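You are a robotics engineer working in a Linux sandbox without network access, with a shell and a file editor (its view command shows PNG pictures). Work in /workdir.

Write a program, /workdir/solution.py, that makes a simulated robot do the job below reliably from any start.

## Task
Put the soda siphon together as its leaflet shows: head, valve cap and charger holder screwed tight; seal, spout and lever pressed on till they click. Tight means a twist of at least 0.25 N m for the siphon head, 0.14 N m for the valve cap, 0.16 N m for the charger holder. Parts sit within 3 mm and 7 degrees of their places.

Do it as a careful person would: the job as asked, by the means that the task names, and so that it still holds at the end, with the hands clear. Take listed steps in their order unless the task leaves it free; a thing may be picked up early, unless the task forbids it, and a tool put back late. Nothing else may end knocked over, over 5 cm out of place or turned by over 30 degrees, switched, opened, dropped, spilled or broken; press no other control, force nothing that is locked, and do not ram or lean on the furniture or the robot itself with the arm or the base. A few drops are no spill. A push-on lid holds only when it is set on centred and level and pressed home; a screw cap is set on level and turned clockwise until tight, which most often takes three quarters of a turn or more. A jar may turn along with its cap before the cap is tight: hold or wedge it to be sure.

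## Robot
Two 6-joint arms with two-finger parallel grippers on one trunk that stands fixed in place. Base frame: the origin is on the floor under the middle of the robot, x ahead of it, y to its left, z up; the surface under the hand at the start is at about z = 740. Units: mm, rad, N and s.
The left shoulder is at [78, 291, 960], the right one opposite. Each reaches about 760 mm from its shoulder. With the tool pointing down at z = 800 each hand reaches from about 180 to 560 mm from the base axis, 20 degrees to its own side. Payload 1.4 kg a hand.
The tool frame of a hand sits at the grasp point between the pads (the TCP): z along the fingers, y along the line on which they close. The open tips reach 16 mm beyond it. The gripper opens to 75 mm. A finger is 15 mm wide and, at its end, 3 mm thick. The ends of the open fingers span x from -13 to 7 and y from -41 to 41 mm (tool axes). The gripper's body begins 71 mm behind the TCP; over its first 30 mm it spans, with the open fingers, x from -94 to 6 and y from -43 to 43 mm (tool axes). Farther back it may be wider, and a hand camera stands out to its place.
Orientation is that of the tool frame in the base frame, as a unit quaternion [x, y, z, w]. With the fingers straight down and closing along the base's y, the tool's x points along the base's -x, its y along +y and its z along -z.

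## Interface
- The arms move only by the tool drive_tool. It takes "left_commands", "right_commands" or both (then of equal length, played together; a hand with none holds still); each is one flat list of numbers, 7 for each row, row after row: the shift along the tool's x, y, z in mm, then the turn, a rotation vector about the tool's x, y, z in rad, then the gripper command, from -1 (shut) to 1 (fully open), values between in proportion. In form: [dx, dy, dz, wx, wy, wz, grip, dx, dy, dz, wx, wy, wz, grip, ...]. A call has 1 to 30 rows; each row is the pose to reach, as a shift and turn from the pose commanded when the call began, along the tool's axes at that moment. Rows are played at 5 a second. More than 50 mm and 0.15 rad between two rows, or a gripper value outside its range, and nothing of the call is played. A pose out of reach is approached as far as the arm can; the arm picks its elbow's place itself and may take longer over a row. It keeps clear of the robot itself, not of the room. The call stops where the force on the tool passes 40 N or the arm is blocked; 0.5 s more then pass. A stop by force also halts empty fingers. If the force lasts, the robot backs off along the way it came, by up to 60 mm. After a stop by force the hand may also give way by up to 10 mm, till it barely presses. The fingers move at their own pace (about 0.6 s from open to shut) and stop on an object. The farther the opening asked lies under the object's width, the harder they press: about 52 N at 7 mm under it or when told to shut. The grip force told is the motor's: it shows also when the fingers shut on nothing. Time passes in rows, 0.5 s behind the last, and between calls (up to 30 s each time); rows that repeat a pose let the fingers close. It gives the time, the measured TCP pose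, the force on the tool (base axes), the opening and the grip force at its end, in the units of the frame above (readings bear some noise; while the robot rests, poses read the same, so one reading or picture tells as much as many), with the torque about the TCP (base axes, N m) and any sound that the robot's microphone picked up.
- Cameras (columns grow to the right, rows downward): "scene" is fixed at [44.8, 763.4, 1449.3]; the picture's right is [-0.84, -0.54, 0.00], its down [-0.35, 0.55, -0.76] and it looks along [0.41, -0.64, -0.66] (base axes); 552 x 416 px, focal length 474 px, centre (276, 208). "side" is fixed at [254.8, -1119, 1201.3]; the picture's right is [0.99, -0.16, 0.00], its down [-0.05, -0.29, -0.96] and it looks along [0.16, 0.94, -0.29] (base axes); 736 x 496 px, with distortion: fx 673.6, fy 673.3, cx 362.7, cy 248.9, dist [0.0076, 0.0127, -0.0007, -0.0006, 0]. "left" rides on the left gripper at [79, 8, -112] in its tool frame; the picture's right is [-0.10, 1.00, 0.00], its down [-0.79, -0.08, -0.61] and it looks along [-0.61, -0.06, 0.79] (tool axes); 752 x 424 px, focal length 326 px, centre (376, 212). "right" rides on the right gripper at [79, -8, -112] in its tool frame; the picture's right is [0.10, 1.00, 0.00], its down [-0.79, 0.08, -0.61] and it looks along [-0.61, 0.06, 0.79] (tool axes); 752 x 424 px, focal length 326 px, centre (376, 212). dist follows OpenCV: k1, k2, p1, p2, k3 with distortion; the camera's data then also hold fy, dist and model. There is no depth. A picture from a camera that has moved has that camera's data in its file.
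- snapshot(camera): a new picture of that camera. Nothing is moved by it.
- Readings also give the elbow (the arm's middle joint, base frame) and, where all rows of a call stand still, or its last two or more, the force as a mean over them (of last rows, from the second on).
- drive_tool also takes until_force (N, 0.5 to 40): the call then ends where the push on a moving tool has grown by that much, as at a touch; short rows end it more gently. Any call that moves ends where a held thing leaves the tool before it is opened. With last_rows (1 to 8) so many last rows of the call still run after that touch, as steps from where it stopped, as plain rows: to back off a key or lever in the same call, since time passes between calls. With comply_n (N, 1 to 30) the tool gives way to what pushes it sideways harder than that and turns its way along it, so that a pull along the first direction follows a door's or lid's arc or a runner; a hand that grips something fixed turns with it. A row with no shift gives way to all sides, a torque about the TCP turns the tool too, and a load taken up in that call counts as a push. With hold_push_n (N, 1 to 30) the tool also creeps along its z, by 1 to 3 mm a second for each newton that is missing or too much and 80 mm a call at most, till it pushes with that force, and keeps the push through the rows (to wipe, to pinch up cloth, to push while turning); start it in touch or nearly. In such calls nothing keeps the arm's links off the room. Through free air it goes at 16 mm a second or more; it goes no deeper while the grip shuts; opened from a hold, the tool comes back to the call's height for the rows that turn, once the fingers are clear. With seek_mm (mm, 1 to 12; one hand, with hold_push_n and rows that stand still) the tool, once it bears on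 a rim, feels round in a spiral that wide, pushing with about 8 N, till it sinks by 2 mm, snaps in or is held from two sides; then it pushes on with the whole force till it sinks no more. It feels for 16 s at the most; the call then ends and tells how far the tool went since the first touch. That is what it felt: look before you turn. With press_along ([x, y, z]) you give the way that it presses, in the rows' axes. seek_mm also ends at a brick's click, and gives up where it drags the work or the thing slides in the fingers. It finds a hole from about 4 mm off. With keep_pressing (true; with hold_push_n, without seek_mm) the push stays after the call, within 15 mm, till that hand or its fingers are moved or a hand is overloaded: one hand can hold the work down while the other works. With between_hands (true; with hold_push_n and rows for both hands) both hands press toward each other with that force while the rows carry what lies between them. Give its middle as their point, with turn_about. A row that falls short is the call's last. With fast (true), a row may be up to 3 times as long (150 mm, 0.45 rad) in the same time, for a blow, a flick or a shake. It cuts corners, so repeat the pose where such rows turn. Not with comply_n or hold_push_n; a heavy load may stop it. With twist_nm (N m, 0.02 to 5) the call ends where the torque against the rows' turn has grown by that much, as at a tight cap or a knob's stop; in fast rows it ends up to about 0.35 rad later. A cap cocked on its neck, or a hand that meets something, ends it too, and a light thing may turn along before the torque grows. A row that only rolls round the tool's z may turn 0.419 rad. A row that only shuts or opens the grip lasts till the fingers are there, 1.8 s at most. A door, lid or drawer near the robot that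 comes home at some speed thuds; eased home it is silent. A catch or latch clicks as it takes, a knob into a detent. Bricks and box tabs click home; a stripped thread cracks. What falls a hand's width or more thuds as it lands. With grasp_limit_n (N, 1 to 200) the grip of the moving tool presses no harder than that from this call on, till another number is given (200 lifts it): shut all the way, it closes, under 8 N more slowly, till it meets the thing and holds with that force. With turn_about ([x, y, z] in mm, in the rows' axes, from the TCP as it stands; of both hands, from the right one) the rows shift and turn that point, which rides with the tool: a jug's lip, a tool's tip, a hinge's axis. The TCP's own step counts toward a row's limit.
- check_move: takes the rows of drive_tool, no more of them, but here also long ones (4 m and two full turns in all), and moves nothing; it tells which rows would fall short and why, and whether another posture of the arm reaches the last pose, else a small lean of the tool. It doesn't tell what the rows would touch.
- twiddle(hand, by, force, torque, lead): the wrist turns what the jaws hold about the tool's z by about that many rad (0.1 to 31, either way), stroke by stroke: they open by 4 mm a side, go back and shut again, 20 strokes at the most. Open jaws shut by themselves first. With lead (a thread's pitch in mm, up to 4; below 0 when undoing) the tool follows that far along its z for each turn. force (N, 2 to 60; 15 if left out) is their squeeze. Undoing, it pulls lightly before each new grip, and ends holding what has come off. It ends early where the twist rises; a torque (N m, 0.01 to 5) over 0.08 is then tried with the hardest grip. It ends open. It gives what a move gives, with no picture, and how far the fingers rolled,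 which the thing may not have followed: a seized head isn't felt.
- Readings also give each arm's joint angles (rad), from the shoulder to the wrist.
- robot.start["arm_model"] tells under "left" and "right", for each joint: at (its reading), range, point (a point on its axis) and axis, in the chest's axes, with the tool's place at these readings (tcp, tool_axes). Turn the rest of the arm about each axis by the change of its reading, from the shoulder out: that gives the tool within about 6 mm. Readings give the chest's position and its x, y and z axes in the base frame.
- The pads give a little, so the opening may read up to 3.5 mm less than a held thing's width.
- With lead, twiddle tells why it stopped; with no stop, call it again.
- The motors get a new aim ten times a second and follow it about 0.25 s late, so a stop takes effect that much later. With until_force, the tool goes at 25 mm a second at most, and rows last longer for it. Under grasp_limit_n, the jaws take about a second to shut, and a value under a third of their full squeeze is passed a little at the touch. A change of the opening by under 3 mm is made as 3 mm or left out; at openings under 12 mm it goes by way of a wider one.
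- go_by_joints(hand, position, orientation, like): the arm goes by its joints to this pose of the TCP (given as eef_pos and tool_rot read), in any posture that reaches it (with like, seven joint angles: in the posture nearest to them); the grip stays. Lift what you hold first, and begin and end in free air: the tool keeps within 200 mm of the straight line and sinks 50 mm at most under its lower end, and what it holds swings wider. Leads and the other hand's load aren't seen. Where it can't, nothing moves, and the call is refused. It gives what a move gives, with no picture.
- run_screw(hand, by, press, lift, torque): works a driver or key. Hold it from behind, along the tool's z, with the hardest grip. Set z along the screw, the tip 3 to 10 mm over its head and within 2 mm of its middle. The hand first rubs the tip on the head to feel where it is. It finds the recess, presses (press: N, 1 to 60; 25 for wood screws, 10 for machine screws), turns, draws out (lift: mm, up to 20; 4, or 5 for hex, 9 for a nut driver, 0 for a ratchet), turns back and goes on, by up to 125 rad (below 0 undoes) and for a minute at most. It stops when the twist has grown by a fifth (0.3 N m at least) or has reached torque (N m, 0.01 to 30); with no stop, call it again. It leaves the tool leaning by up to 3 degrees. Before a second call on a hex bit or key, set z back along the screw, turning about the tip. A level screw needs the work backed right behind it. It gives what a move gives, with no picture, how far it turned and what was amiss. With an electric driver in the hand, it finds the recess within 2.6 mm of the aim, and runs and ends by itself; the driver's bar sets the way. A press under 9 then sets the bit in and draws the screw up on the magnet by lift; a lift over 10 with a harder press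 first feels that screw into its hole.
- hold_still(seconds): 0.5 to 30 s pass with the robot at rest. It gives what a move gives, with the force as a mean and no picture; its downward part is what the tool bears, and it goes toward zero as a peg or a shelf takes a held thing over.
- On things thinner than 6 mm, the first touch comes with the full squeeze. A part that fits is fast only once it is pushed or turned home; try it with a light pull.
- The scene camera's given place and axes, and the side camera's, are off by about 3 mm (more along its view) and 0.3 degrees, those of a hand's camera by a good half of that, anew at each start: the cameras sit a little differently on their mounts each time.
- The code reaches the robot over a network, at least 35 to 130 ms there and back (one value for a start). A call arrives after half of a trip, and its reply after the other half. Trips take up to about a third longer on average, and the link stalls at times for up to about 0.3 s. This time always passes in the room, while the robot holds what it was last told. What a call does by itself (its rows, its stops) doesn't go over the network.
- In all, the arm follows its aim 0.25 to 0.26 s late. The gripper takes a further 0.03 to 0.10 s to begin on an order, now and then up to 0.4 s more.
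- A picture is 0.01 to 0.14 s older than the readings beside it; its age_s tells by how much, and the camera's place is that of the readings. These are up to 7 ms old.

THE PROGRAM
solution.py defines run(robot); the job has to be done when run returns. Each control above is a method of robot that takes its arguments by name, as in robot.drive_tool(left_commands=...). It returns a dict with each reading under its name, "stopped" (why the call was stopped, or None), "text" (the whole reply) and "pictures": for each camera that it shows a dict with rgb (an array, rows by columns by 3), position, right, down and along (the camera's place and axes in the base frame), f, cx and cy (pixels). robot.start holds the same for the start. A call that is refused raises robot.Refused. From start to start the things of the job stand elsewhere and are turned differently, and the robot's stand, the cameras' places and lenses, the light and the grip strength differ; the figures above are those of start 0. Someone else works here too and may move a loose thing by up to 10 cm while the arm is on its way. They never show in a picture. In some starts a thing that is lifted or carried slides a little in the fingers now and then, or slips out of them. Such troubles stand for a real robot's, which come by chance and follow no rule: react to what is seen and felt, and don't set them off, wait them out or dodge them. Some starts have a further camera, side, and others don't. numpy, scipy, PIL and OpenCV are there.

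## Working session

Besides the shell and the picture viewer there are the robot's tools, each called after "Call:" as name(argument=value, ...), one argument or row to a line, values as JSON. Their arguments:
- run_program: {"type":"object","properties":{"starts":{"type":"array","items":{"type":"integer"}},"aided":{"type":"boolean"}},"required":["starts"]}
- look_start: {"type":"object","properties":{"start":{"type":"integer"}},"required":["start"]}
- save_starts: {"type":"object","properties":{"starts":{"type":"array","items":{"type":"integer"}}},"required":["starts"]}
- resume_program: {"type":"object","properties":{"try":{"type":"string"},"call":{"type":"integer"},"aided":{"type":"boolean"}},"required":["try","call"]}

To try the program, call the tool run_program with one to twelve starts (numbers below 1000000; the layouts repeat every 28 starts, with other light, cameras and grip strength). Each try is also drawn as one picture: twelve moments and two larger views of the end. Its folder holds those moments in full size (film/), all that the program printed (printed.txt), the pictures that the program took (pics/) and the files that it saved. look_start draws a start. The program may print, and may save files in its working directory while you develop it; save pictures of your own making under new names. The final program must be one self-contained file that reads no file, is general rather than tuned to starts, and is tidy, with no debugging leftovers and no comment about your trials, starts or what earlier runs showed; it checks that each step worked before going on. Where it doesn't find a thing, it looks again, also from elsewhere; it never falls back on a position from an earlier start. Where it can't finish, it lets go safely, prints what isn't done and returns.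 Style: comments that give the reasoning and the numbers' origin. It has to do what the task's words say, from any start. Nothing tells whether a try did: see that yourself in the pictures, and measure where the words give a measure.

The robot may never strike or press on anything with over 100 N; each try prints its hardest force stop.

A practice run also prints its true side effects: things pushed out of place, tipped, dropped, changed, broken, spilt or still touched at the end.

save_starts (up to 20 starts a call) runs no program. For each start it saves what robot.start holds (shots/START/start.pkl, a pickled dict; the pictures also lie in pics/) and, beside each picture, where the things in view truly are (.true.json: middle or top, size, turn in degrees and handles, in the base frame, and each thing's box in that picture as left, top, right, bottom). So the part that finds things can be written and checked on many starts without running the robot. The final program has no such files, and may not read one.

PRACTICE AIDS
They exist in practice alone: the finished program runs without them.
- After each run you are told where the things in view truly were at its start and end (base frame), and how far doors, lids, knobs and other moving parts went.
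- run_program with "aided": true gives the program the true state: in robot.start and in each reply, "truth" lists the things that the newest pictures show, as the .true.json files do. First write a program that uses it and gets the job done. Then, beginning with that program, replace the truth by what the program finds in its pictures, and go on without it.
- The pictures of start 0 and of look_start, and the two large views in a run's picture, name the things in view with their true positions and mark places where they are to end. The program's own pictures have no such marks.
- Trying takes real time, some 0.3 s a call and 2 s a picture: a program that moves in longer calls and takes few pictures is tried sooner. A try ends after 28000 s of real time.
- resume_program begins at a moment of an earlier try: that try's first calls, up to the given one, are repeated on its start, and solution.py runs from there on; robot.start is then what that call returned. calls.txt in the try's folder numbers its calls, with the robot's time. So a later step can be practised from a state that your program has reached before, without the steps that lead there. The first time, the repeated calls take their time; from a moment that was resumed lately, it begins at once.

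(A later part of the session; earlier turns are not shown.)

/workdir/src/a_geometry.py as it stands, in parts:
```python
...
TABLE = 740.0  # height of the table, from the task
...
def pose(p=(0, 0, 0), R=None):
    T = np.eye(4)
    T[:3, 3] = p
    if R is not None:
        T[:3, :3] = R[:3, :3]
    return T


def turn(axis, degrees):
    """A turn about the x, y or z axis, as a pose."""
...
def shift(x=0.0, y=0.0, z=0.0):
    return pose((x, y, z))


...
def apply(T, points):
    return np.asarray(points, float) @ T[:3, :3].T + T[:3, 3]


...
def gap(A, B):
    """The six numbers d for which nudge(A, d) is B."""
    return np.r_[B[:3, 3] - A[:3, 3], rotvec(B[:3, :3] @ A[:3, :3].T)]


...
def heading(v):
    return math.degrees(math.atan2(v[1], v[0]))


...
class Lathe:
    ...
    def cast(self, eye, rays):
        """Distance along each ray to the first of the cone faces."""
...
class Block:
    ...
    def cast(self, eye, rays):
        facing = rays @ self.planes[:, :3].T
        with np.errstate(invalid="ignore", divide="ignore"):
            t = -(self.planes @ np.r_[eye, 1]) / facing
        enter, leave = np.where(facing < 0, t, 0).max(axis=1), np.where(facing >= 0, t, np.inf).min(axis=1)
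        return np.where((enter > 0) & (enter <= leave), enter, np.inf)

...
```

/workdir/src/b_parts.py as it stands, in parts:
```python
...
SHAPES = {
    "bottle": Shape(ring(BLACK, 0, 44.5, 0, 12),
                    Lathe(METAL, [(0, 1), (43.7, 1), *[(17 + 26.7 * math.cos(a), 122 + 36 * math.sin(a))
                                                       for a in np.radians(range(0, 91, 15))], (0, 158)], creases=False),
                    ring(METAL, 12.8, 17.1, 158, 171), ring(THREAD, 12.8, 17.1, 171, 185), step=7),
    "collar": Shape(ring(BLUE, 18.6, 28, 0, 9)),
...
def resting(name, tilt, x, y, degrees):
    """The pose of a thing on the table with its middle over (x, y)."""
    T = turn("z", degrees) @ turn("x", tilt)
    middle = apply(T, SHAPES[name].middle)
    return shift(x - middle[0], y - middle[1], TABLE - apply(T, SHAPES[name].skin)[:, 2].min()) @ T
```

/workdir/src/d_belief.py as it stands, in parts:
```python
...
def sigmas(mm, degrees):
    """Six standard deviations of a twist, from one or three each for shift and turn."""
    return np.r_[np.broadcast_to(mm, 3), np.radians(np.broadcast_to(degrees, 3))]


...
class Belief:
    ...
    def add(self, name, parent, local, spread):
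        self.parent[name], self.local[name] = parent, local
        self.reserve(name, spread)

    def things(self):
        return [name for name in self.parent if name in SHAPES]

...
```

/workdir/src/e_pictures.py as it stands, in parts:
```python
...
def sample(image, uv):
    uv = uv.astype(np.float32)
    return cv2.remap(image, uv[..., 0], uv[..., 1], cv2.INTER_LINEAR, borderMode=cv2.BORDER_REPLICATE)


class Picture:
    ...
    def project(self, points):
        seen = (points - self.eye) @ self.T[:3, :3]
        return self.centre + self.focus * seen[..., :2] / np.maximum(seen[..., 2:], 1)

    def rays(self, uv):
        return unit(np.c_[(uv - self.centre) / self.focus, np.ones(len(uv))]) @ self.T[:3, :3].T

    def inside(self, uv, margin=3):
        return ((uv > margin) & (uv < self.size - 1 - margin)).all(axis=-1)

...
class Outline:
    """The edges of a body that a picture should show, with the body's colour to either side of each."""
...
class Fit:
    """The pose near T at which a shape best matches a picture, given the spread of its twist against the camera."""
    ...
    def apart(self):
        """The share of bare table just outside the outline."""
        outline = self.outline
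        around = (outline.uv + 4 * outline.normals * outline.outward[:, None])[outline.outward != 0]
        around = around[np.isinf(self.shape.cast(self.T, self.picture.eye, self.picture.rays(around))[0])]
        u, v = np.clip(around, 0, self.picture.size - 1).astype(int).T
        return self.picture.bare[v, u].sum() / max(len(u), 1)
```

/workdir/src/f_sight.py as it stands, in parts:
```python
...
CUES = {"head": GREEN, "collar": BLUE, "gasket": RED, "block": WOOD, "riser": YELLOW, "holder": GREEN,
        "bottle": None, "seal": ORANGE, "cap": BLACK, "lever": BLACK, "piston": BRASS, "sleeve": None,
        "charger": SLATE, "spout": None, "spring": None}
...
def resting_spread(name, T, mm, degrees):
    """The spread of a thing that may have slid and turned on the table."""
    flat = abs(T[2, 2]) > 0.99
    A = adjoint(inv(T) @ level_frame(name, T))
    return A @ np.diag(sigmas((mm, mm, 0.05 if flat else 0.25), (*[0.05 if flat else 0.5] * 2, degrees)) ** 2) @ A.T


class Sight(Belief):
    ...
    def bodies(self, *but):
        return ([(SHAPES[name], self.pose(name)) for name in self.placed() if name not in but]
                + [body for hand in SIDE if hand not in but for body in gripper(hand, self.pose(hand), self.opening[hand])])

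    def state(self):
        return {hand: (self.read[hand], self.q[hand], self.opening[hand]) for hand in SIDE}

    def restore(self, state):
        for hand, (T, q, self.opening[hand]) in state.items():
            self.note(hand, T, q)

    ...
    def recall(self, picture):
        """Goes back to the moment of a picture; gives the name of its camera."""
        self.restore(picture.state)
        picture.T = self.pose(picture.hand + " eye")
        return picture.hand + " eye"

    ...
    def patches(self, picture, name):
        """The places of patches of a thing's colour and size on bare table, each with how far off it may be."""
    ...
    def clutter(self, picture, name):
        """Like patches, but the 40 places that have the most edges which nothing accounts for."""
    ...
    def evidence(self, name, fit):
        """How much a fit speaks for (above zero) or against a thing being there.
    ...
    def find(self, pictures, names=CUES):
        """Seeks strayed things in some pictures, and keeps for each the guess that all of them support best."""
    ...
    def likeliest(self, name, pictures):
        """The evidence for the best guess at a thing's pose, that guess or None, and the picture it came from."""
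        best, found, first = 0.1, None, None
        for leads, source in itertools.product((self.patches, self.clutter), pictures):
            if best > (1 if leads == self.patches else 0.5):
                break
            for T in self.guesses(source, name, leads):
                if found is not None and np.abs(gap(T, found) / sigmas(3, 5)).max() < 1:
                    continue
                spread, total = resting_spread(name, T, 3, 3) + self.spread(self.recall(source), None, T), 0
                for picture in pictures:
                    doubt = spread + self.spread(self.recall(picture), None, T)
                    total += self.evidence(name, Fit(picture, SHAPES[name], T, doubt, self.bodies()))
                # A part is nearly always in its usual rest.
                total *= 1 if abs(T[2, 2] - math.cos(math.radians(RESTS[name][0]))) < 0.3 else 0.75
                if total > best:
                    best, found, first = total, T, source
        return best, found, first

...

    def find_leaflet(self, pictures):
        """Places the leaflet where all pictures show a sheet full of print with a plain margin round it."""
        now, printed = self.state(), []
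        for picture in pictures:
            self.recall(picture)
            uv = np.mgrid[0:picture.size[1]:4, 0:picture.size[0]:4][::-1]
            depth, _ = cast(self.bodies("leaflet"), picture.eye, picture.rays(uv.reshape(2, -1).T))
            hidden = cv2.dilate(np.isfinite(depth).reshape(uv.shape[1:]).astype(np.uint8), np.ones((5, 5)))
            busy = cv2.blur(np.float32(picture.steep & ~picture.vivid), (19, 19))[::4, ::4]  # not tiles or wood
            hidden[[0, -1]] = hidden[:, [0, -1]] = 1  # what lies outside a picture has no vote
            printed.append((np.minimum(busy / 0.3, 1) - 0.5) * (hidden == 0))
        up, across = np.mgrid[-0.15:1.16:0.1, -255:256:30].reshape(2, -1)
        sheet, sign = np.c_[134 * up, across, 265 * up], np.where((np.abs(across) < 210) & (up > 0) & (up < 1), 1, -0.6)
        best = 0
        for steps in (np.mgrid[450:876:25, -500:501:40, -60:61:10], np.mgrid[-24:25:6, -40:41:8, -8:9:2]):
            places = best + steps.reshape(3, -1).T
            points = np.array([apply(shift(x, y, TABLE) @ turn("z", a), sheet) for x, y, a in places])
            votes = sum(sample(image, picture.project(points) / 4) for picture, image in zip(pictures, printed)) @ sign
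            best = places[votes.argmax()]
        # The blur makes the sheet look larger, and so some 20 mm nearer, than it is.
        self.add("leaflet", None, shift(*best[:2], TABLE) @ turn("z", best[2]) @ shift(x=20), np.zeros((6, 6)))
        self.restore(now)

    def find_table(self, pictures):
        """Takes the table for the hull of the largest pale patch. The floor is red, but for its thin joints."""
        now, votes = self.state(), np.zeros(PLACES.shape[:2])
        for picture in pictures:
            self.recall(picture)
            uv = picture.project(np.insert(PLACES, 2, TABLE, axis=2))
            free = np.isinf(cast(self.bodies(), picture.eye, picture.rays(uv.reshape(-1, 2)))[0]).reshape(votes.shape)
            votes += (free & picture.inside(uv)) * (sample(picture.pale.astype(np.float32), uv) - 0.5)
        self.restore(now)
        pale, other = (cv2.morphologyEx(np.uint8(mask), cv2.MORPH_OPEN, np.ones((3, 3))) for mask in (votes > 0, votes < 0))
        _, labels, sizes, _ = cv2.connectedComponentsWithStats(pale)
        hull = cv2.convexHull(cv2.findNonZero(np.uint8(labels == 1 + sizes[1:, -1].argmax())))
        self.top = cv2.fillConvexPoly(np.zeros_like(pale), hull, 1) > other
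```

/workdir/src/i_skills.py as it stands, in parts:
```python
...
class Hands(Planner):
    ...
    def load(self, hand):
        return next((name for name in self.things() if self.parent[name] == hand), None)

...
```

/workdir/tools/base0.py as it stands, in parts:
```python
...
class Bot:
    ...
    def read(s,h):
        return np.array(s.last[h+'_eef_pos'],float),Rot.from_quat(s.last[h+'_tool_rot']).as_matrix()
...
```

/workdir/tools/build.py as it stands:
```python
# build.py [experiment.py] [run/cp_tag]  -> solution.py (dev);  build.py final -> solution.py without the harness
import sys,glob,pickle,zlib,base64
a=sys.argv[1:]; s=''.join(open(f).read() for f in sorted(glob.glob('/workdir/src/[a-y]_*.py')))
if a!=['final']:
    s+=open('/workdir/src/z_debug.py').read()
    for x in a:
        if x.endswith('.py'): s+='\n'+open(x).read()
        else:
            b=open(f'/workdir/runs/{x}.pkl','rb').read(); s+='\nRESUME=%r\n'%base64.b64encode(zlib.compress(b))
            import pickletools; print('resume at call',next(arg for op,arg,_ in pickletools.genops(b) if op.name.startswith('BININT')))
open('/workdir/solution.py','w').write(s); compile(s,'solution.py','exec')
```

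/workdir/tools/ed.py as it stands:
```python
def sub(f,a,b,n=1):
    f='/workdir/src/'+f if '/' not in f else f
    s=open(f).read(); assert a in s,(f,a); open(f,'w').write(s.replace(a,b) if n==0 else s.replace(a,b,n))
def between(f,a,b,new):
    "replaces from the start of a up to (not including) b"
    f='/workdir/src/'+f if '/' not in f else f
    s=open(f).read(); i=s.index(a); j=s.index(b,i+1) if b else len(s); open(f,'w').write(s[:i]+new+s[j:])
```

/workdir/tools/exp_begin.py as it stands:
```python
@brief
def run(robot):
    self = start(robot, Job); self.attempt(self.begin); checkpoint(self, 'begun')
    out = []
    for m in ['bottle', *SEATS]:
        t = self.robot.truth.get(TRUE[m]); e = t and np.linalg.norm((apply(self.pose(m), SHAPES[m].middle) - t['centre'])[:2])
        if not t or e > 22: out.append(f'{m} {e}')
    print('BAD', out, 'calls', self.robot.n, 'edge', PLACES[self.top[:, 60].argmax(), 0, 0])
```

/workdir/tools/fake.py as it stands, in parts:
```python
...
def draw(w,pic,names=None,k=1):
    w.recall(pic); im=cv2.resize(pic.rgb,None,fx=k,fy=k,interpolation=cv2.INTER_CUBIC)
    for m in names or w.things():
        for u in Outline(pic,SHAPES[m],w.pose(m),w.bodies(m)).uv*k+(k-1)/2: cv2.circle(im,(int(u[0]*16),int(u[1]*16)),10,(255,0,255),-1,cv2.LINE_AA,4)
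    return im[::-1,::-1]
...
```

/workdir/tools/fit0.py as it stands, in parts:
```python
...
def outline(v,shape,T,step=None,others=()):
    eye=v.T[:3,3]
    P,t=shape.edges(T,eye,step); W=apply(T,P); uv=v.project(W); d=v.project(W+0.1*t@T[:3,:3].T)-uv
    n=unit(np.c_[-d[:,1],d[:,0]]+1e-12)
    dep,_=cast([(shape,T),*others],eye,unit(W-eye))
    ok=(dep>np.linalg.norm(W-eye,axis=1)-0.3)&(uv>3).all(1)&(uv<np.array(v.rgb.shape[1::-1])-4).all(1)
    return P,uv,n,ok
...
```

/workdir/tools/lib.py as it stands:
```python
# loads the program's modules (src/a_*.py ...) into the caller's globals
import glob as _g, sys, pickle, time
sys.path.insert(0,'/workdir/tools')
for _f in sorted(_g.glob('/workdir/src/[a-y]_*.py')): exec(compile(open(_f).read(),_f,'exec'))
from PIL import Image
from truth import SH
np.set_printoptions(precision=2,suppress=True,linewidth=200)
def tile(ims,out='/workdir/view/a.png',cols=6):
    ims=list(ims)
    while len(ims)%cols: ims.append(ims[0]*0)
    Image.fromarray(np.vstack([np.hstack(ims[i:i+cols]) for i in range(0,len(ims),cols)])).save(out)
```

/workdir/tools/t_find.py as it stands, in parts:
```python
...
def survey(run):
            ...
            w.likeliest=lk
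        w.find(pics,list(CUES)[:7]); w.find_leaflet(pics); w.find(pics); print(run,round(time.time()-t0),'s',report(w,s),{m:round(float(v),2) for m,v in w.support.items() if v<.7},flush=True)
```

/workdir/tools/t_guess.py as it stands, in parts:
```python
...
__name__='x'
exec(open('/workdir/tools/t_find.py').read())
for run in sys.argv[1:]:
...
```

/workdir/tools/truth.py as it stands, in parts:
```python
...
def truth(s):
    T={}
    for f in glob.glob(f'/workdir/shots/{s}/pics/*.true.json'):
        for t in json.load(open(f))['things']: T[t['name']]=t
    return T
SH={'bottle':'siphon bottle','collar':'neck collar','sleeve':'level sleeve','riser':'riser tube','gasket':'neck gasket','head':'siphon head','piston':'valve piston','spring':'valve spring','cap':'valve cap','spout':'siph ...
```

View /workdir/view/a.png

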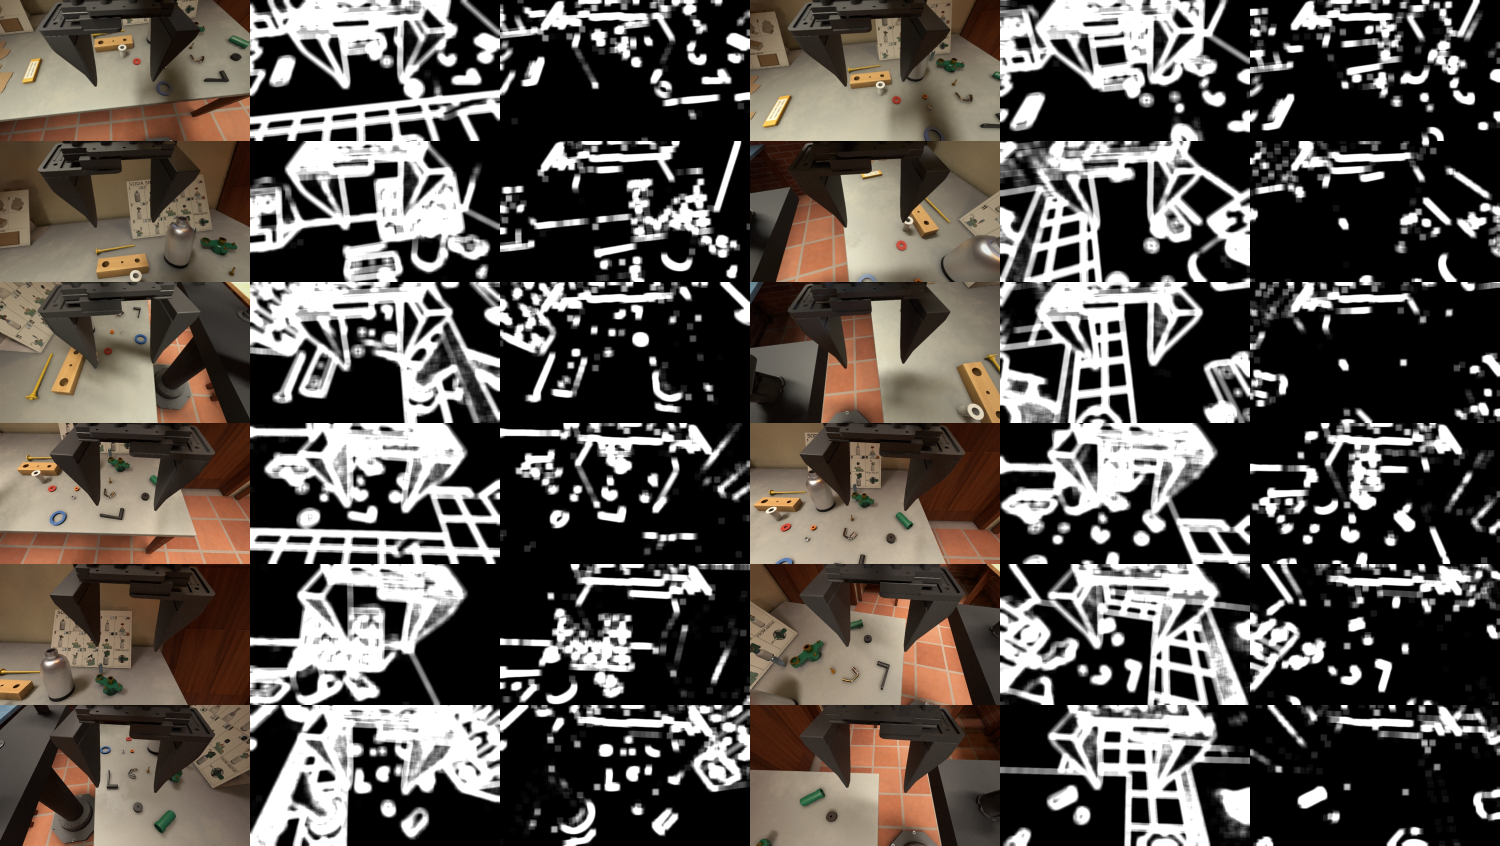

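```bash
cd /workdir; export OPENBLAS_NUM_THREADS=1; cat > /tmp/t.py <<'EOF'
import sys; runs=sys.argv[1:]; sys.argv=['x']; __name__='x'
exec(open('/workdir/tools/t_find.py').read())
for run in runs:
    w,pics,s=survey(run); t=truth(s%28); print(run)
    m0=w.match; rec=[]
    def match(p,name,slack=0.):
        f,H=m0(p,name,slack)
        if f.outline.shown>.25: rec.append(f"{pics.index(p)}{'w'*(slack>0)}:{f.edges:.2f}/{f.off@f.off:.0f}{'' if f.good else 'X'}")
        return f,H
    w.match=match
    for m in list(CUES)[:7]:
        rec.clear(); w.find(pics,[m])
        print(' ',m,round(w.support[m],2),*rec,'|',*[(apply(w.pose(k),SHAPES[k].middle)-t[SH[k]]['centre'])[:2].round().astype(int) for k in w.things() if k in SH])
EOF
python /tmp/t.py 040_start2835 040_start2831 > /tmp/a.txt & python /tmp/t.py 040_start2829 040_start2830; wait; cat /tmp/a.txt
```

```text
040_start2829
  head 1.3 7:0.82/1 0:0.73/4 0w:0.75/3 1:0.83/2 9:0.84/1 10:0.82/2 11:0.83/1 | [-7  1]
  collar 2.82 0:0.99/11 1:0.97/6 2:0.97/1 3:0.99/1 4:0.98/1 7:0.99/6 8:0.98/4 | [-6  1] [ 0 -2]
  gasket 2.7 0:0.96/0 3:0.97/2 4:1.00/1 6:1.00/3 7:0.96/3 10:1.00/1 | [-6  0] [ 1 -4] [-1 -3]
  block 2.81 0:0.97/0 1:0.99/1 3:1.00/2 4:0.99/0 7:0.99/4 8:1.00/1 10:0.89/1 | [-5  0] [ 0 -4] [-2 -3]
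  riser 1.53 0:0.91/0 3:0.85/1 4:0.90/2 5:0.69/1 5w:0.84/18 5:0.66/1 6:0.85/2 7:0.95/5 10:0.94/2 | [-5  0] [ 1 -4] [-1 -3] [-2 -3]
  holder 1.36 0:0.92/1 6:0.76/1 7:0.83/2 9:0.91/0 11:0.84/1 | [-5  0] [ 0 -4] [-1 -3] [-2 -3] [-5  0]
  bottle 1.15 1:0.68/7 1w:0.69/2 0:0.77/1 2:0.64/2 2w:0.71/2 4:0.72/3 6:0.85/9 7:0.75/13 7w:0.78/1 8:0.83/6 9:0.54/3 9w:0.68/2 9:0.71/2 10:0.83/8 11:0.86/0 | [-5 -1] [ 1 -3] [-1 -3] [-2 -4] [-5 -1] [ 1 -2]
040_start2830
  head 0.79 1:0.71/2 1w:0.75/2 2:0.63/1 2w:0.64/0 6:0.73/3 6w:0.73/4 7:0.74/1 7w:0.76/0 8:0.78/1 9:0.75/4 | [ 8 -1]
  collar 2.41 0:0.97/1 1:0.97/5 3:0.97/1 4:0.98/0 7:0.99/2 10:0.98/1 | [4 0] [2 0]
  gasket 2.26 0:0.95/0 1:0.96/1 3:0.92/0 6:0.96/0 7:0.97/0 8:0.95/0 | [3 0] [2 0] [1 0]
  block 1.94 1:0.96/1 0:0.97/1 3:0.97/1 4:0.98/3 5:0.98/1 6:0.98/3 7:0.86/1 | [2 0] [0 0] [0 0]
  riser 2.41 0:0.90/0 1:0.93/1 2:0.92/5 3:0.84/4 4:0.94/2 5:1.00/1 7:0.93/2 8:0.92/1 | [2 0] [0 0] [-1  0] [-2 -1]
  holder 2.0 1:0.94/0 0:0.86/1 2:0.98/2 6:0.88/1 7:0.86/2 9:0.93/0 10:0.77/4 | [2 0] [0 0] [-1 -1] [-2 -1] [ 0 -1]
  bottle 0.68 6:0.60/0 6w:0.59/1 0:0.78/3 1:0.59/3 1w:0.70/2 1:0.68/3 3:0.62/7 3w:0.69/1 4:0.76/7 5:0.74/5 5w:0.78/0 | [2 0] [0 0] [0 0] [-1 -1] [ 0 -1] [0 0]
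040_start2835
  head 1.1 6:0.82/1 1:0.73/7 1w:0.71/7 2:0.74/0 2w:0.71/0 7:0.78/14 8:0.77/4 9:0.79/1 | [-13   6]
  collar 1.21 4:0.96/3 0:0.99/4X 1:0.96/1X 3:0.98/3X 6:0.99/3 7:1.00/2 10:0.99/2 | [-14   8] [-14   6]
  gasket 2.77 0:0.95/2 1:0.94/5 3:0.93/2 4:0.96/2 6:1.00/2 7:0.97/2 10:0.93/0 | [-15   9] [-16   6] [-17   7]
  block 2.96 0:0.95/1 1:0.95/2 2:0.95/2 3:0.91/0 4:0.97/1 5:0.91/2 6:0.93/2 7:0.95/1 8:1.00/4 | [-16  10] [-16   7] [-17   8]
  riser 1.98 1:0.93/1 0:0.50/4X 0w:0.52/1 2:0.89/1 3:0.94/2 4:0.90/1 5:0.76/0 6:0.95/0 7:0.86/1 8:0.86/2 | [-16  10] [-16   7] [-17   8] [-20  13]
  holder 1.6 0:0.89/0 7:0.92/4 9:0.81/0 10:0.87/1 11:0.89/1 | [-16  10] [-17   7] [-17   8] [-20  13] [-12   9]
  bottle 0.83 7:0.73/7 7w:0.87/2 7:0.77/3 1:0.90/1 2:0.76/12 3:0.63/2 3w:0.72/3 8:0.72/8 8w:0.70/1 | [-16   9] [-17   7] [-17   8] [-20  14] [-12   8] [-13  11]
040_start2831
  head 0.45 3:0.64/0 3w:0.64/0 0:0.62/6 0w:0.65/4 1:0.63/4 1w:0.65/1 4:0.71/5 4w:0.67/3 6:0.76/3 7:0.66/13 7w:0.68/5 10:0.78/2 | [-9 -7]
  collar 1.35 1:0.89/9 0:0.83/9 3:0.98/11 5:0.98/12 | [-10  -1] [-12   0]
  gasket 1.9 1:0.96/1 2:0.95/1 3:0.96/4 5:1.00/2 6:0.98/3 | [-10   0] [-12   1] [-15   2]
  block 1.79 1:0.97/5 0:0.98/4 3:0.94/3 4:1.00/1 5:0.97/1 6:0.95/2 7:0.97/3 | [-10   0] [-13   2] [-15   4]
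  riser 1.3 0:0.92/0 1:1.00/1X 3:0.72/3 3w:0.75/1 4:0.74/3 4w:0.79/1 5:0.98/2 6:0.93/2 10:0.92/1 | [-10   0] [-12   3] [-15   4] [-12   1]
  holder 1.66 1:0.73/0 1w:0.71/1 2:0.74/1 2w:0.73/1 6:0.91/2 7:0.91/2 8:0.85/5 9:0.84/2 | [-10   1] [-13   3] [-15   4] [-12   2] [-9  6]
  bottle 0.88 0:0.82/0 1:0.70/8 1w:0.78/3 2:0.71/5 2w:0.74/2 3:0.80/1 4:0.66/11 4w:0.73/3 5:0.77/1 6:0.67/4 6w:0.71/2 7:0.71/2 7w:0.68/1 | [-10   0] [-12   4] [-14   5] [-12   2] [-9  5] [-7  5]
```

```bash
cd /workdir; export OPENBLAS_NUM_THREADS=1; sed -i 's/for m in list(CUES)\[:7\]:/for m in CUES:\n        if m=="seal": w.find_leaflet(pics); print(w.pose("leaflet")[:2,3],heading(w.pose("leaflet")[:3,0]))\n        if m=="charger" and "35" in run: continue/' /tmp/t.py; python /tmp/t.py 040_start2835 | tail -8
```

```text
[ 737.31 -180.24] 52.0
  seal 2.31 1:0.98/0 3:0.92/0 4:1.00/1 6:1.00/0 7:1.00/2 10:1.00/0 | [-16   9] [-17   7] [-17   8] [-20  14] [-12   8] [-13  11] [-15   8]
  cap 2.41 0:0.92/0 6:0.98/1 7:0.94/0 9:0.96/1 10:0.97/1 11:0.98/0 | [-16   9] [-17   7] [-17   8] [-20  14] [-12   8] [-13  11] [-15   8] [-12   6]
  lever 2.19 0:0.93/1 1:0.93/2 4:1.00/4 6:0.95/1 9:1.00/0 10:0.98/1 | [-16  10] [-17   7] [-17   8] [-20  14] [-12   8] [-13  11] [-15   8] [-12   6] [-14   6]
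  piston 1.96 0:0.89/0 1:0.83/2 2:0.88/2 4:0.23/4X 4w:0.17/1X 6:0.86/1 7:0.78/1 9:0.94/1 10:0.86/1 | [-16  10] [-17   7] [-17   9] [-20  14] [-12   8] [-13  11] [-16   8] [-13   6] [-14   6] [-13   9]
  sleeve 1.18 5:0.80/1 0:0.84/0 1:0.89/2 2:0.98/0 3:0.82/0 6:0.86/1 7:0.81/2 | [-16   9] [-17   7] [-17   8] [-20  14] [-12   8] [-13  11] [-16   8] [-12   6] [-14   7] [-13   9] [-17   9]
  spout 1.41 0:0.79/0 1:0.75/1 4:0.67/0 4w:0.70/1 6:0.70/3 6w:0.88/8 6:0.86/3 7:0.84/3 9:0.84/5 10:0.77/4 | [-17   9] [-17   7] [-18   9] [-20  14] [-12   8] [-14  11] [-16   8] [-13   6] [-15   7] [-13   9] [-18   9] [-12   7]
  spring 0.91 6:0.60/11 6w:0.68/10 1:0.55/6 1w:0.82/3 1:0.82/2 4:0.94/1 7:0.82/2 10:0.91/1 | [-19  10] [-20   7] [-20   9] [-23  14] [-14   8] [-16  11] [-18   9] [-15   6] [-17   7] [-15   9] [-20   9] [-14   7] [29  7]
```

```bash
cd /workdir; export OPENBLAS_NUM_THREADS=1; cat > /tmp/e.py <<'EOF'
exec(open('/workdir/tools/ed.py').read())
between('f_sight.py','    def find_leaflet(','    def find_table(','''    def find_leaflet(self, pictures):
        """Stands the leaflet where the pictures agree best on the print that it bears."""
        now, inks, best = self.state(), [], -np.inf
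        for picture in pictures:
            self.recall(picture)
            uv = np.mgrid[0:picture.size[1]:4, 0:picture.size[0]:4][::-1]
            depth, _ = cast(self.bodies("leaflet"), picture.eye, picture.rays(uv.reshape(2, -1).T))
            hidden = cv2.dilate(np.uint8(np.isfinite(depth)).reshape(uv.shape[1:]), np.ones((5, 5)))
            hidden[[0, -1]] = hidden[:, [0, -1]] = 1  # what lies outside a picture has no vote
            fine, broad = (cv2.GaussianBlur(picture.smooth[..., 1], (0, 0), blur)[::4, ::4] for blur in (3, 8))
            inks.append(np.clip(20 * (broad - fine) / (broad + 30), -1, 1) * (hidden == 0))
        self.restore(now)
        # Each slanting plane is tried as a long strip, in which the sheet is the best run of 28 columns.
        up, along = np.mgrid[0:1:20j, -720:721:15]
        for degrees, far in itertools.product(range(-60, 61, 2), range(450, 900, 8)):
            points = apply(turn("z", degrees), np.dstack([far + 134 * up, along, TABLE + 265 * up]))
            ink = np.array([sample(image, picture.project(points) / 4) for picture, image in zip(pictures, inks)])
            votes = np.convolve((ink.sum(axis=0) ** 2 - (ink ** 2).sum(axis=0)).sum(axis=0), np.ones(28), "same")
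            votes *= np.abs(points[0, :, 1]) < 500
            if votes.max() > best:
                best, T = votes.max(), turn("z", degrees) @ shift(far, along[0, votes.argmax()] - 7, TABLE)
        self.add("leaflet", None, T, np.zeros((6, 6)))

''')
sub('f_sight.py','''        best, found, first = 0.1, None, None
''','''        best, found, first = 0.1, None, None
        taken = cKDTree(np.vstack([apply(T, shape.skin) for shape, T in self.bodies()]))
''')
sub('f_sight.py','''                if found is not None and np.abs(gap(T, found) / sigmas(3, 5)).max() < 1:
                    continue
''','''                same = found is not None and np.abs(gap(T, found) / sigmas(3, 5)).max() < 1
                if same or taken.query(apply(T, SHAPES[name].middle))[0] < 8:
                    continue
''')
EOF
python /tmp/e.py; cat > /tmp/t.py <<'EOF'
import sys; runs=sys.argv[1:]; sys.argv=['x']; __name__='x'
exec(open('/workdir/tools/t_find.py').read())
ims=[]
for run in runs:
    w,pics,s=survey(run); w.find(pics,list(CUES)[:6]); t0=time.time(); w.find_leaflet(pics); T=w.pose('leaflet')
    print(run,T[:2,3].round(),round(heading(T[:3,0])),round(time.time()-t0),'s',flush=True)
    o=[len(Outline(p,SHAPES['leaflet'],T,[])) for p in pics if w.recall(p)]
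    for i in (2,8): ims.append(cv2.resize(draw(w,pics[i],['leaflet']),(376,212),interpolation=3))
pickle.dump(ims,open(f'/tmp/ims{runs[0]}.pkl','wb'))
EOF
python /tmp/t.py 040_start{2828,2829,2830,2831,2832,2833} > /tmp/a.txt & python /tmp/t.py 040_start{2834,2835,2836,2837,2838,2839}; wait; cat /tmp/a.txt; rm -f view/a.png; python -c "
exec(open('tools/lib.py').read())
tile(pickle.load(open('/tmp/ims040_start2828.pkl','rb'))+pickle.load(open('/tmp/ims040_start2834.pkl','rb')),cols=4)"
```

```text
040_start2834 [756. -41.] 2 3 s
040_start2835 [ 782. -261.] 8 3 s
040_start2836 [ 792. -172.] -48 3 s
040_start2837 [666. 184.] 6 3 s
040_start2838 [742. 195.] 4 2 s
040_start2839 [809.  51.] 2 3 s
040_start2828 [712.  78.] 2 3 s
040_start2829 [ 729. -192.] 2 3 s
040_start2830 [755. 252.] -2 3 s
040_start2831 [744. 247.] -6 2 s
040_start2832 [770.  44.] 6 2 s
040_start2833 [626.  57.] 10 3 s
```

View /workdir/view/a.png

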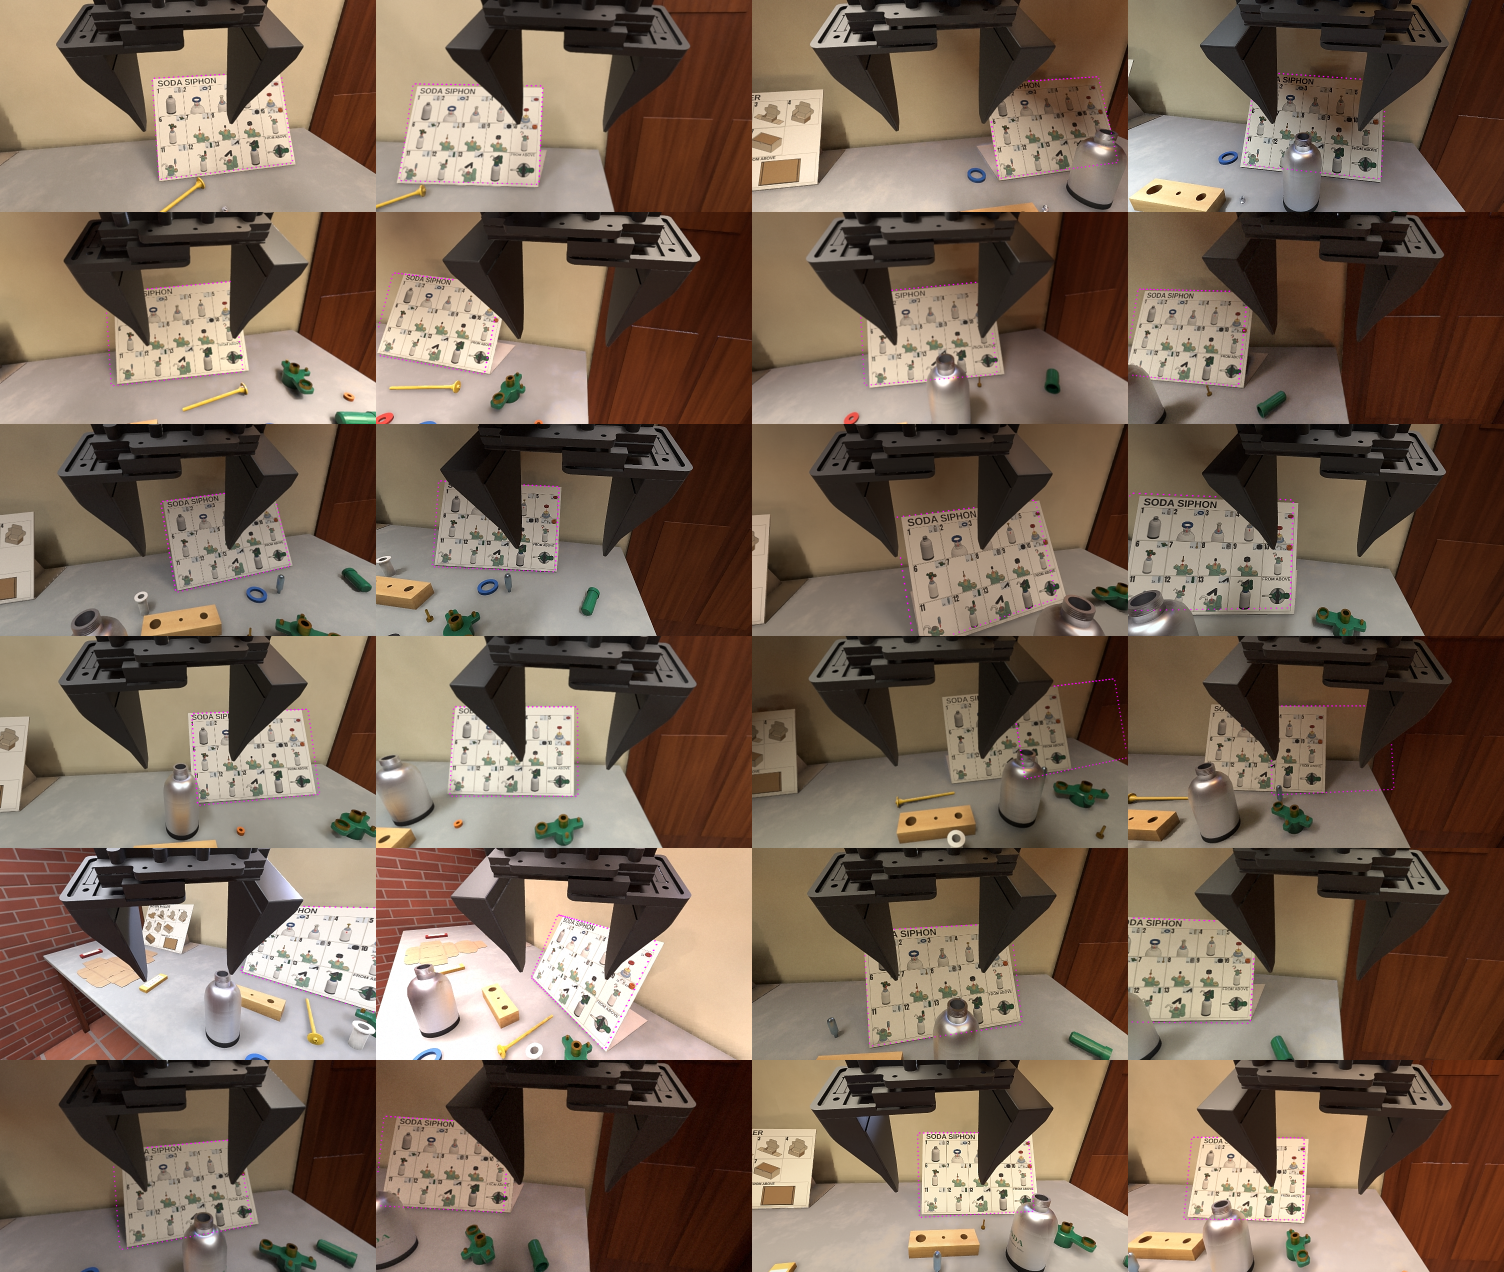

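```bash
cd /workdir; export OPENBLAS_NUM_THREADS=1; sed -i "s/print(run,round(time.time()-t0),'s',report(w,s),/print(run,round(time.time()-t0),'s',w.pose('leaflet')[:2,3].round(),report(w,s),/" tools/t_find.py; python tools/t_find.py 040_start2835 040_start2828 & python tools/t_find.py 040_start2831; wait
```

```text
040_start2835 42 s [ 782. -261.] [] {}
040_start2828 83 s [712.  78.] [] {'head': 0.61, 'sleeve': 0.41, 'spout': 0.66, 'spring': 0.68}
040_start2831 253 s [746. 236.] ['spring off 202'] {'head': 0.45, 'sleeve': 0.4, 'spring': 0.2}
```

```bash
cd /workdir; export OPENBLAS_NUM_THREADS=1; cat > /tmp/t.py <<'EOF'
import sys; sys.argv=['x']; __name__='x'
exec(open('/workdir/tools/t_find.py').read())
w,pictures,s=survey('040_start2835'); w.find(pictures,list(CUES)[:7]); w.find_leaflet(pictures); T=w.pose('leaflet')
up, along = np.mgrid[1:0:75j, 600:-400:-4]
P=apply(T,np.dstack([134*up,along,265*up])); ims=[]
for p in pictures:
    w.recall(p); uv=p.project(P); im=sample(p.rgb,uv)*p.inside(uv)[...,None]
    if im.any(): ims.append(cv2.resize(im.astype(np.uint8),None,fx=3,fy=3))
tile(ims,cols=2)
EOF
rm -f view/a.png; python /tmp/t.py & cat > /tmp/u.py <<'EOF'
import sys; sys.argv=['x']; __name__='x'
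exec(open('/workdir/tools/t_find.py').read())
w,pics,s=survey('040_start2831'); w.find(pics,list(CUES)[:7]); w.find_leaflet(pics); w.find(pics,['seal','cap','lever','piston','charger','spout'])
for i,p in enumerate(pics):
    T=resting('spring',0,307,50,0); e=w.recall(p); f=Fit(p,SHAPES['spring'],T,resting_spread('spring',T,5,3),w.bodies())
    if len(f.outline)>7: print(i,f.T[:2,3].round(),len(f.outline),'edges %.2f apart %.2f shown %.2f ev %.2f'%(f.edges,f.apart(),f.outline.shown,w.evidence('spring',f)),[a.round() for a,_ in w.patches(p,'spring') if np.linalg.norm(a-(307,50))<30],[a.round() for a,_ in w.clutter(p,'spring') if np.linalg.norm(a-(307,50))<30])
EOF
python /tmp/u.py; wait
```

```text
0 [307.  49.] 33 edges 0.73 apart 1.00 shown 1.00 ev 0.18 [array([305.,  51.])] [array([300.,  60.]), array([300.,  45.])]
4 [306.  48.] 15 edges 0.71 apart 0.73 shown 0.58 ev 0.09 [] []
6 [307.  53.] 29 edges 0.59 apart 0.86 shown 1.00 ev 0.04 [array([306.,  49.])] [array([300.,  45.]), array([300.,  75.]), array([315.,  45.])]
```

View /workdir/view/a.png

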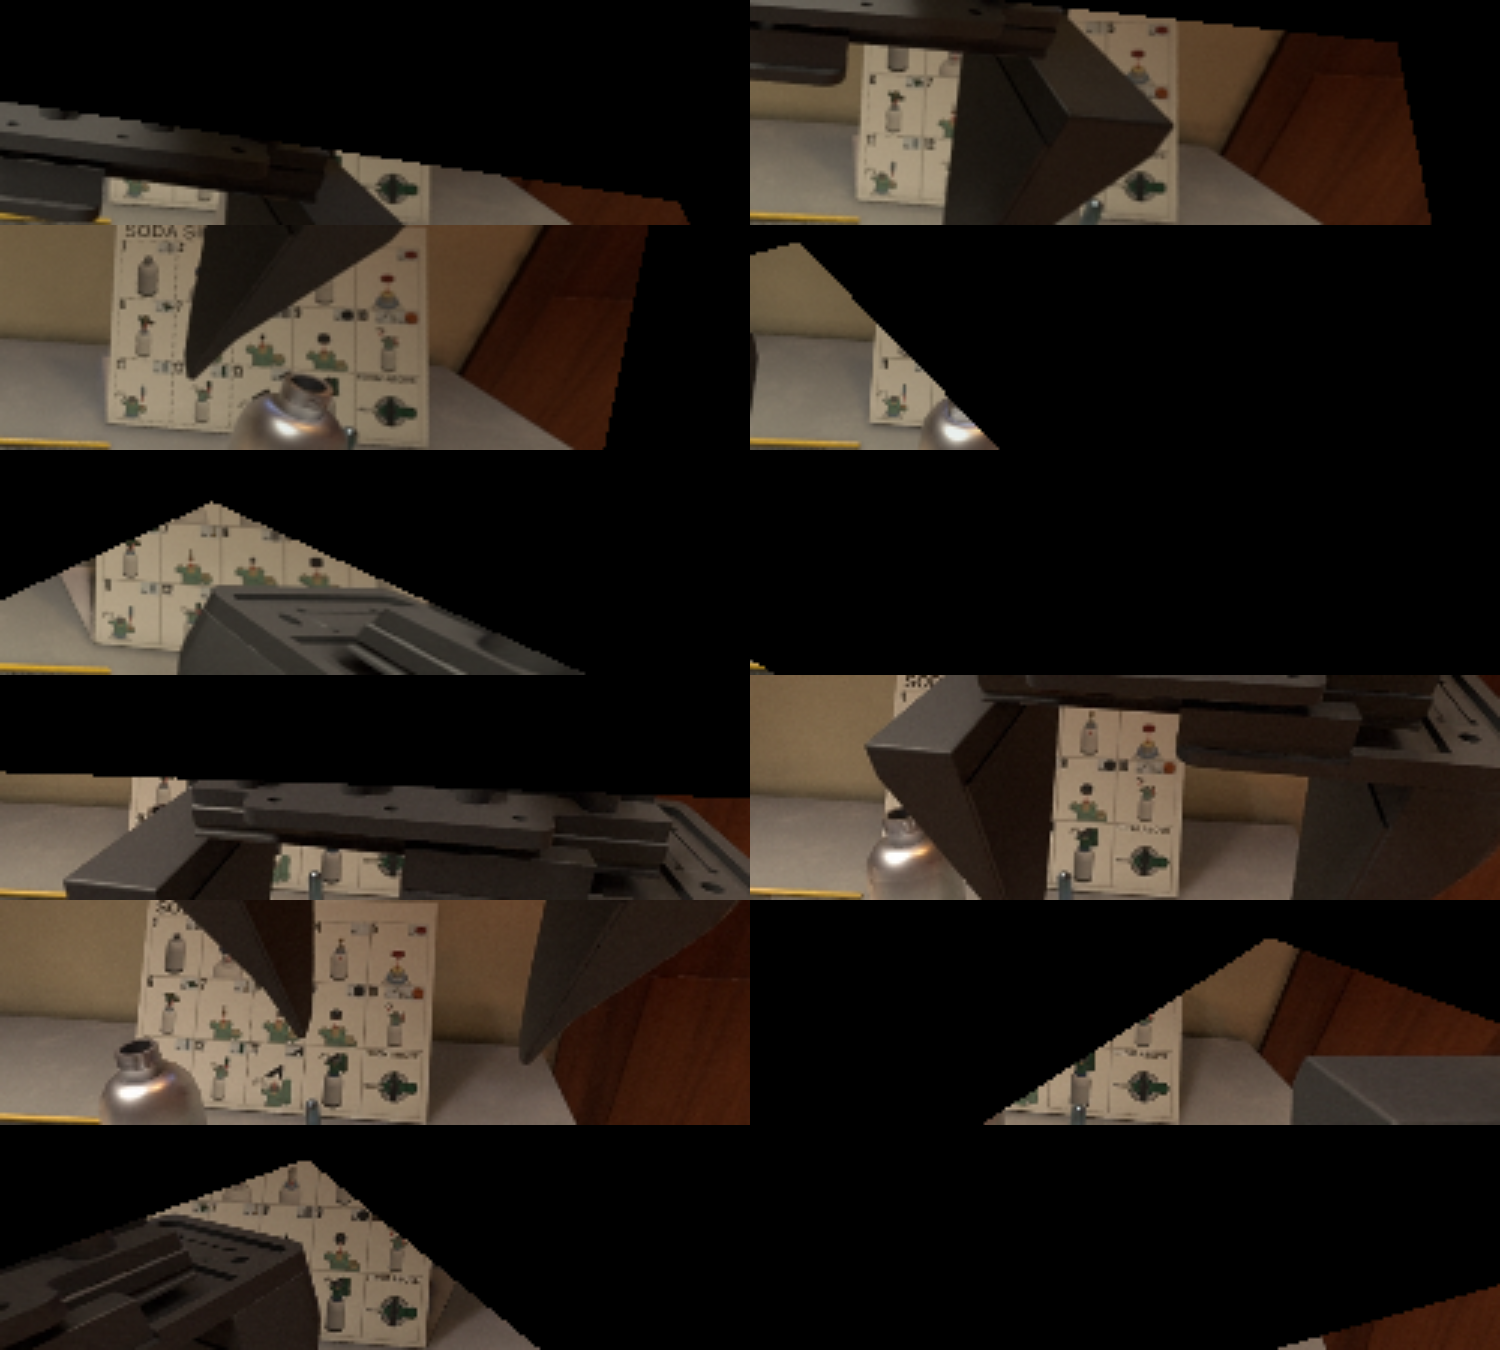

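```bash
cd /workdir; export OPENBLAS_NUM_THREADS=1; cat > /tmp/t.py <<'EOF'
import sys; runs=sys.argv[1:]; sys.argv=['x']; __name__='x'
exec(open('/workdir/tools/t_find.py').read())
for run in runs:
    w,pictures,s=survey(run); w.find(pictures,list(CUES)[:7]); H=[]
    for picture in pictures:
        w.recall(picture); uv = np.mgrid[0:picture.size[1]:4, 0:picture.size[0]:4][::-1]
        depth, _ = cast(w.bodies("leaflet"), picture.eye, picture.rays(uv.reshape(2, -1).T))
        hidden = cv2.dilate(np.uint8(np.isfinite(depth)).reshape(uv.shape[1:]), np.ones((5, 5))); hidden[[0, -1]] = hidden[:, [0, -1]] = 1; H.append(hidden)
    out=[]
    for blurs in ((3,8),(4,14)):
        inks=[]
        for p,h in zip(pictures,H):
            fine, broad = (cv2.GaussianBlur(p.smooth[..., 1], (0, 0), b)[::4, ::4] for b in blurs); inks.append(np.clip(20 * (broad - fine) / (broad + 30), -1, 1) * (h == 0))
        up, along = np.mgrid[0:1:20j, -720:721:15]; best=[(-1e9,)]*3
        for degrees, far in itertools.product(range(-60, 61, 2), range(450, 900, 8)):
            points = apply(turn("z", degrees), np.dstack([far + 134 * up, along, TABLE + 265 * up]))
            ink = np.array([sample(image, p.project(points) / 4) for p, image in zip(pictures, inks)]); n=np.count_nonzero(ink,axis=0)+.01; a,b=ink.sum(0)**2,(ink**2).sum(0)
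            for k,v in enumerate(((a-b),(a-b)/n,(a-.7*b)/n**1.5)):
                v=np.convolve(v.sum(0),np.ones(28),'same')*(np.abs(points[0,:,1])<500)
                if v.max()>best[k][0]: best[k]=(v.max(),*points[0,v.argmax(),:2].round().astype(int),degrees)
        out+=['%4d %4d %3d'%b[1:] for b in best]
    print(run[-4:],' | '.join(out),flush=True)
EOF
python /tmp/t.py 040_start{2828,2829,2830,2831,2832,2833} > /tmp/a.txt & python /tmp/t.py 040_start{2834,2835,2836,2837,2838,2839}; wait; cat /tmp/a.txt
```

```text
2834  756  -34   2 |  756  -34   2 |  756  -34   2 |  756  -34   2 |  770  -15   0 |  770  -15   0
2828  711   85   2 |  711   85   2 |  711   85   2 |  711   85   2 |  711   85   2 |  711   85   2Traceback (most recent call last):
  File "/tmp/t.py", line 4, in <module>
    w,pictures,s=survey(run); w.find(pictures,list(CUES)[:7]); H=[]
                 ~~~~~~^^^^^
  File "<string>", line 12, in survey
TypeError: 'Picture' object is not callable
Traceback (most recent call last):
  File "/tmp/t.py", line 4, in <module>
    w,pictures,s=survey(run); w.find(pictures,list(CUES)[:7]); H=[]
                 ~~~~~~^^^^^
  File "<string>", line 12, in survey
TypeError: 'Picture' object is not callable
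```

```bash
cd /workdir; export OPENBLAS_NUM_THREADS=1; sed -i 's/for picture in pictures/for pc in pictures/; s/w.recall(picture); uv = np.mgrid\[0:picture.size\[1\]:4, 0:picture.size\[0\]:4\]/w.recall(pc); uv = np.mgrid[0:424:4, 0:752:4]/; s/picture.eye, picture.rays/pc.eye, pc.rays/' /tmp/t.py
python /tmp/t.py 040_start{2829,2830,2831,2832,2833} > /tmp/a.txt & python /tmp/t.py 040_start{2835,2836,2837,2838,2839}; wait; cat /tmp/a.txt
```

```text
2835  781 -254   8 |  778  -27  -2 |  778  -30   0 |  812 -298  16 |  812 -298  16 |  799 -255  16
2836  786 -178 -48 |  786 -178 -48 |  786 -178 -48 |  775 -188 -48 |  770 -193 -46 |  786 -189 -50
2837  671  185   8 |  666  194  10 |  666  194  10 |  670  204  12 |  674  191   6 |  674  191   6
2838  758  203   4 |  758  203   4 |  758  203   4 |  757  218   4 |  758  203   4 |  758  203   4
2839  810   60   0 |  814   33  -4 |  814   33  -4 |  810   75   0 |  810   45   0 |  810   45   0
2829  729 -185   2 |  729 -185   2 |  729 -185   2 |  796  498  -2 |  729 -185   2 |  729 -185   2
2830  755  259  -2 |  755  259  -2 |  755  259  -2 |  756  274  -2 |  759  278  -4 |  759  278  -4
2831  747  243  -8 |  745  254  -6 |  749  248  -4 |  751  238  -6 |  751  238  -6 |  751  238  -6
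2832  769   51   6 |  769   51   6 |  769   51   6 |  767   66   6 |  767   66   6 |  769   51   6
2833  624   64  10 |  627   50  10 |  614   32  10 |  627   50  10 |  619   48  10 |  619   48  10
```

```bash
cd /workdir; export OPENBLAS_NUM_THREADS=1; cat > /tmp/e.py <<'EOF'
exec(open('/workdir/tools/ed.py').read())
sub('f_sight.py','''            votes = np.convolve((ink.sum(axis=0) ** 2 - (ink ** 2).sum(axis=0)).sum(axis=0), np.ones(28), "same")
            votes *= np.abs(points[0, :, 1]) < 500
''','''            pairs = (ink.sum(axis=0) ** 2 - (ink ** 2).sum(axis=0)) / np.maximum(np.count_nonzero(ink, axis=0), 1)
            votes = np.convolve(pairs.sum(axis=0), np.ones(28), "same") * (np.abs(points[0, :, 1]) < 500)
''')
sub('tools/exp_begin.py',"e > 22","e > 30")
sub('tools/exp_begin.py',"print('BAD', out,","print('BAD', out, 'leaflet', self.pose('leaflet')[:2, 3].round(), [t['centre'][:2] for k, t in self.robot.truth.items() if 'leaflet' in k],")
EOF
python /tmp/e.py; python tools/build.py tools/exp_begin.py; (for i in $(seq 60); do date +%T; free -m | sed -n 2p; ps -eo rss,pcpu --sort=-rss | head -20 | tail -19 | awk '{printf "%d/%d ",$1/1024,$2}'; echo; sleep 30; done > /tmp/ps.txt 2>&1 &)
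```

```text
(no output)
```

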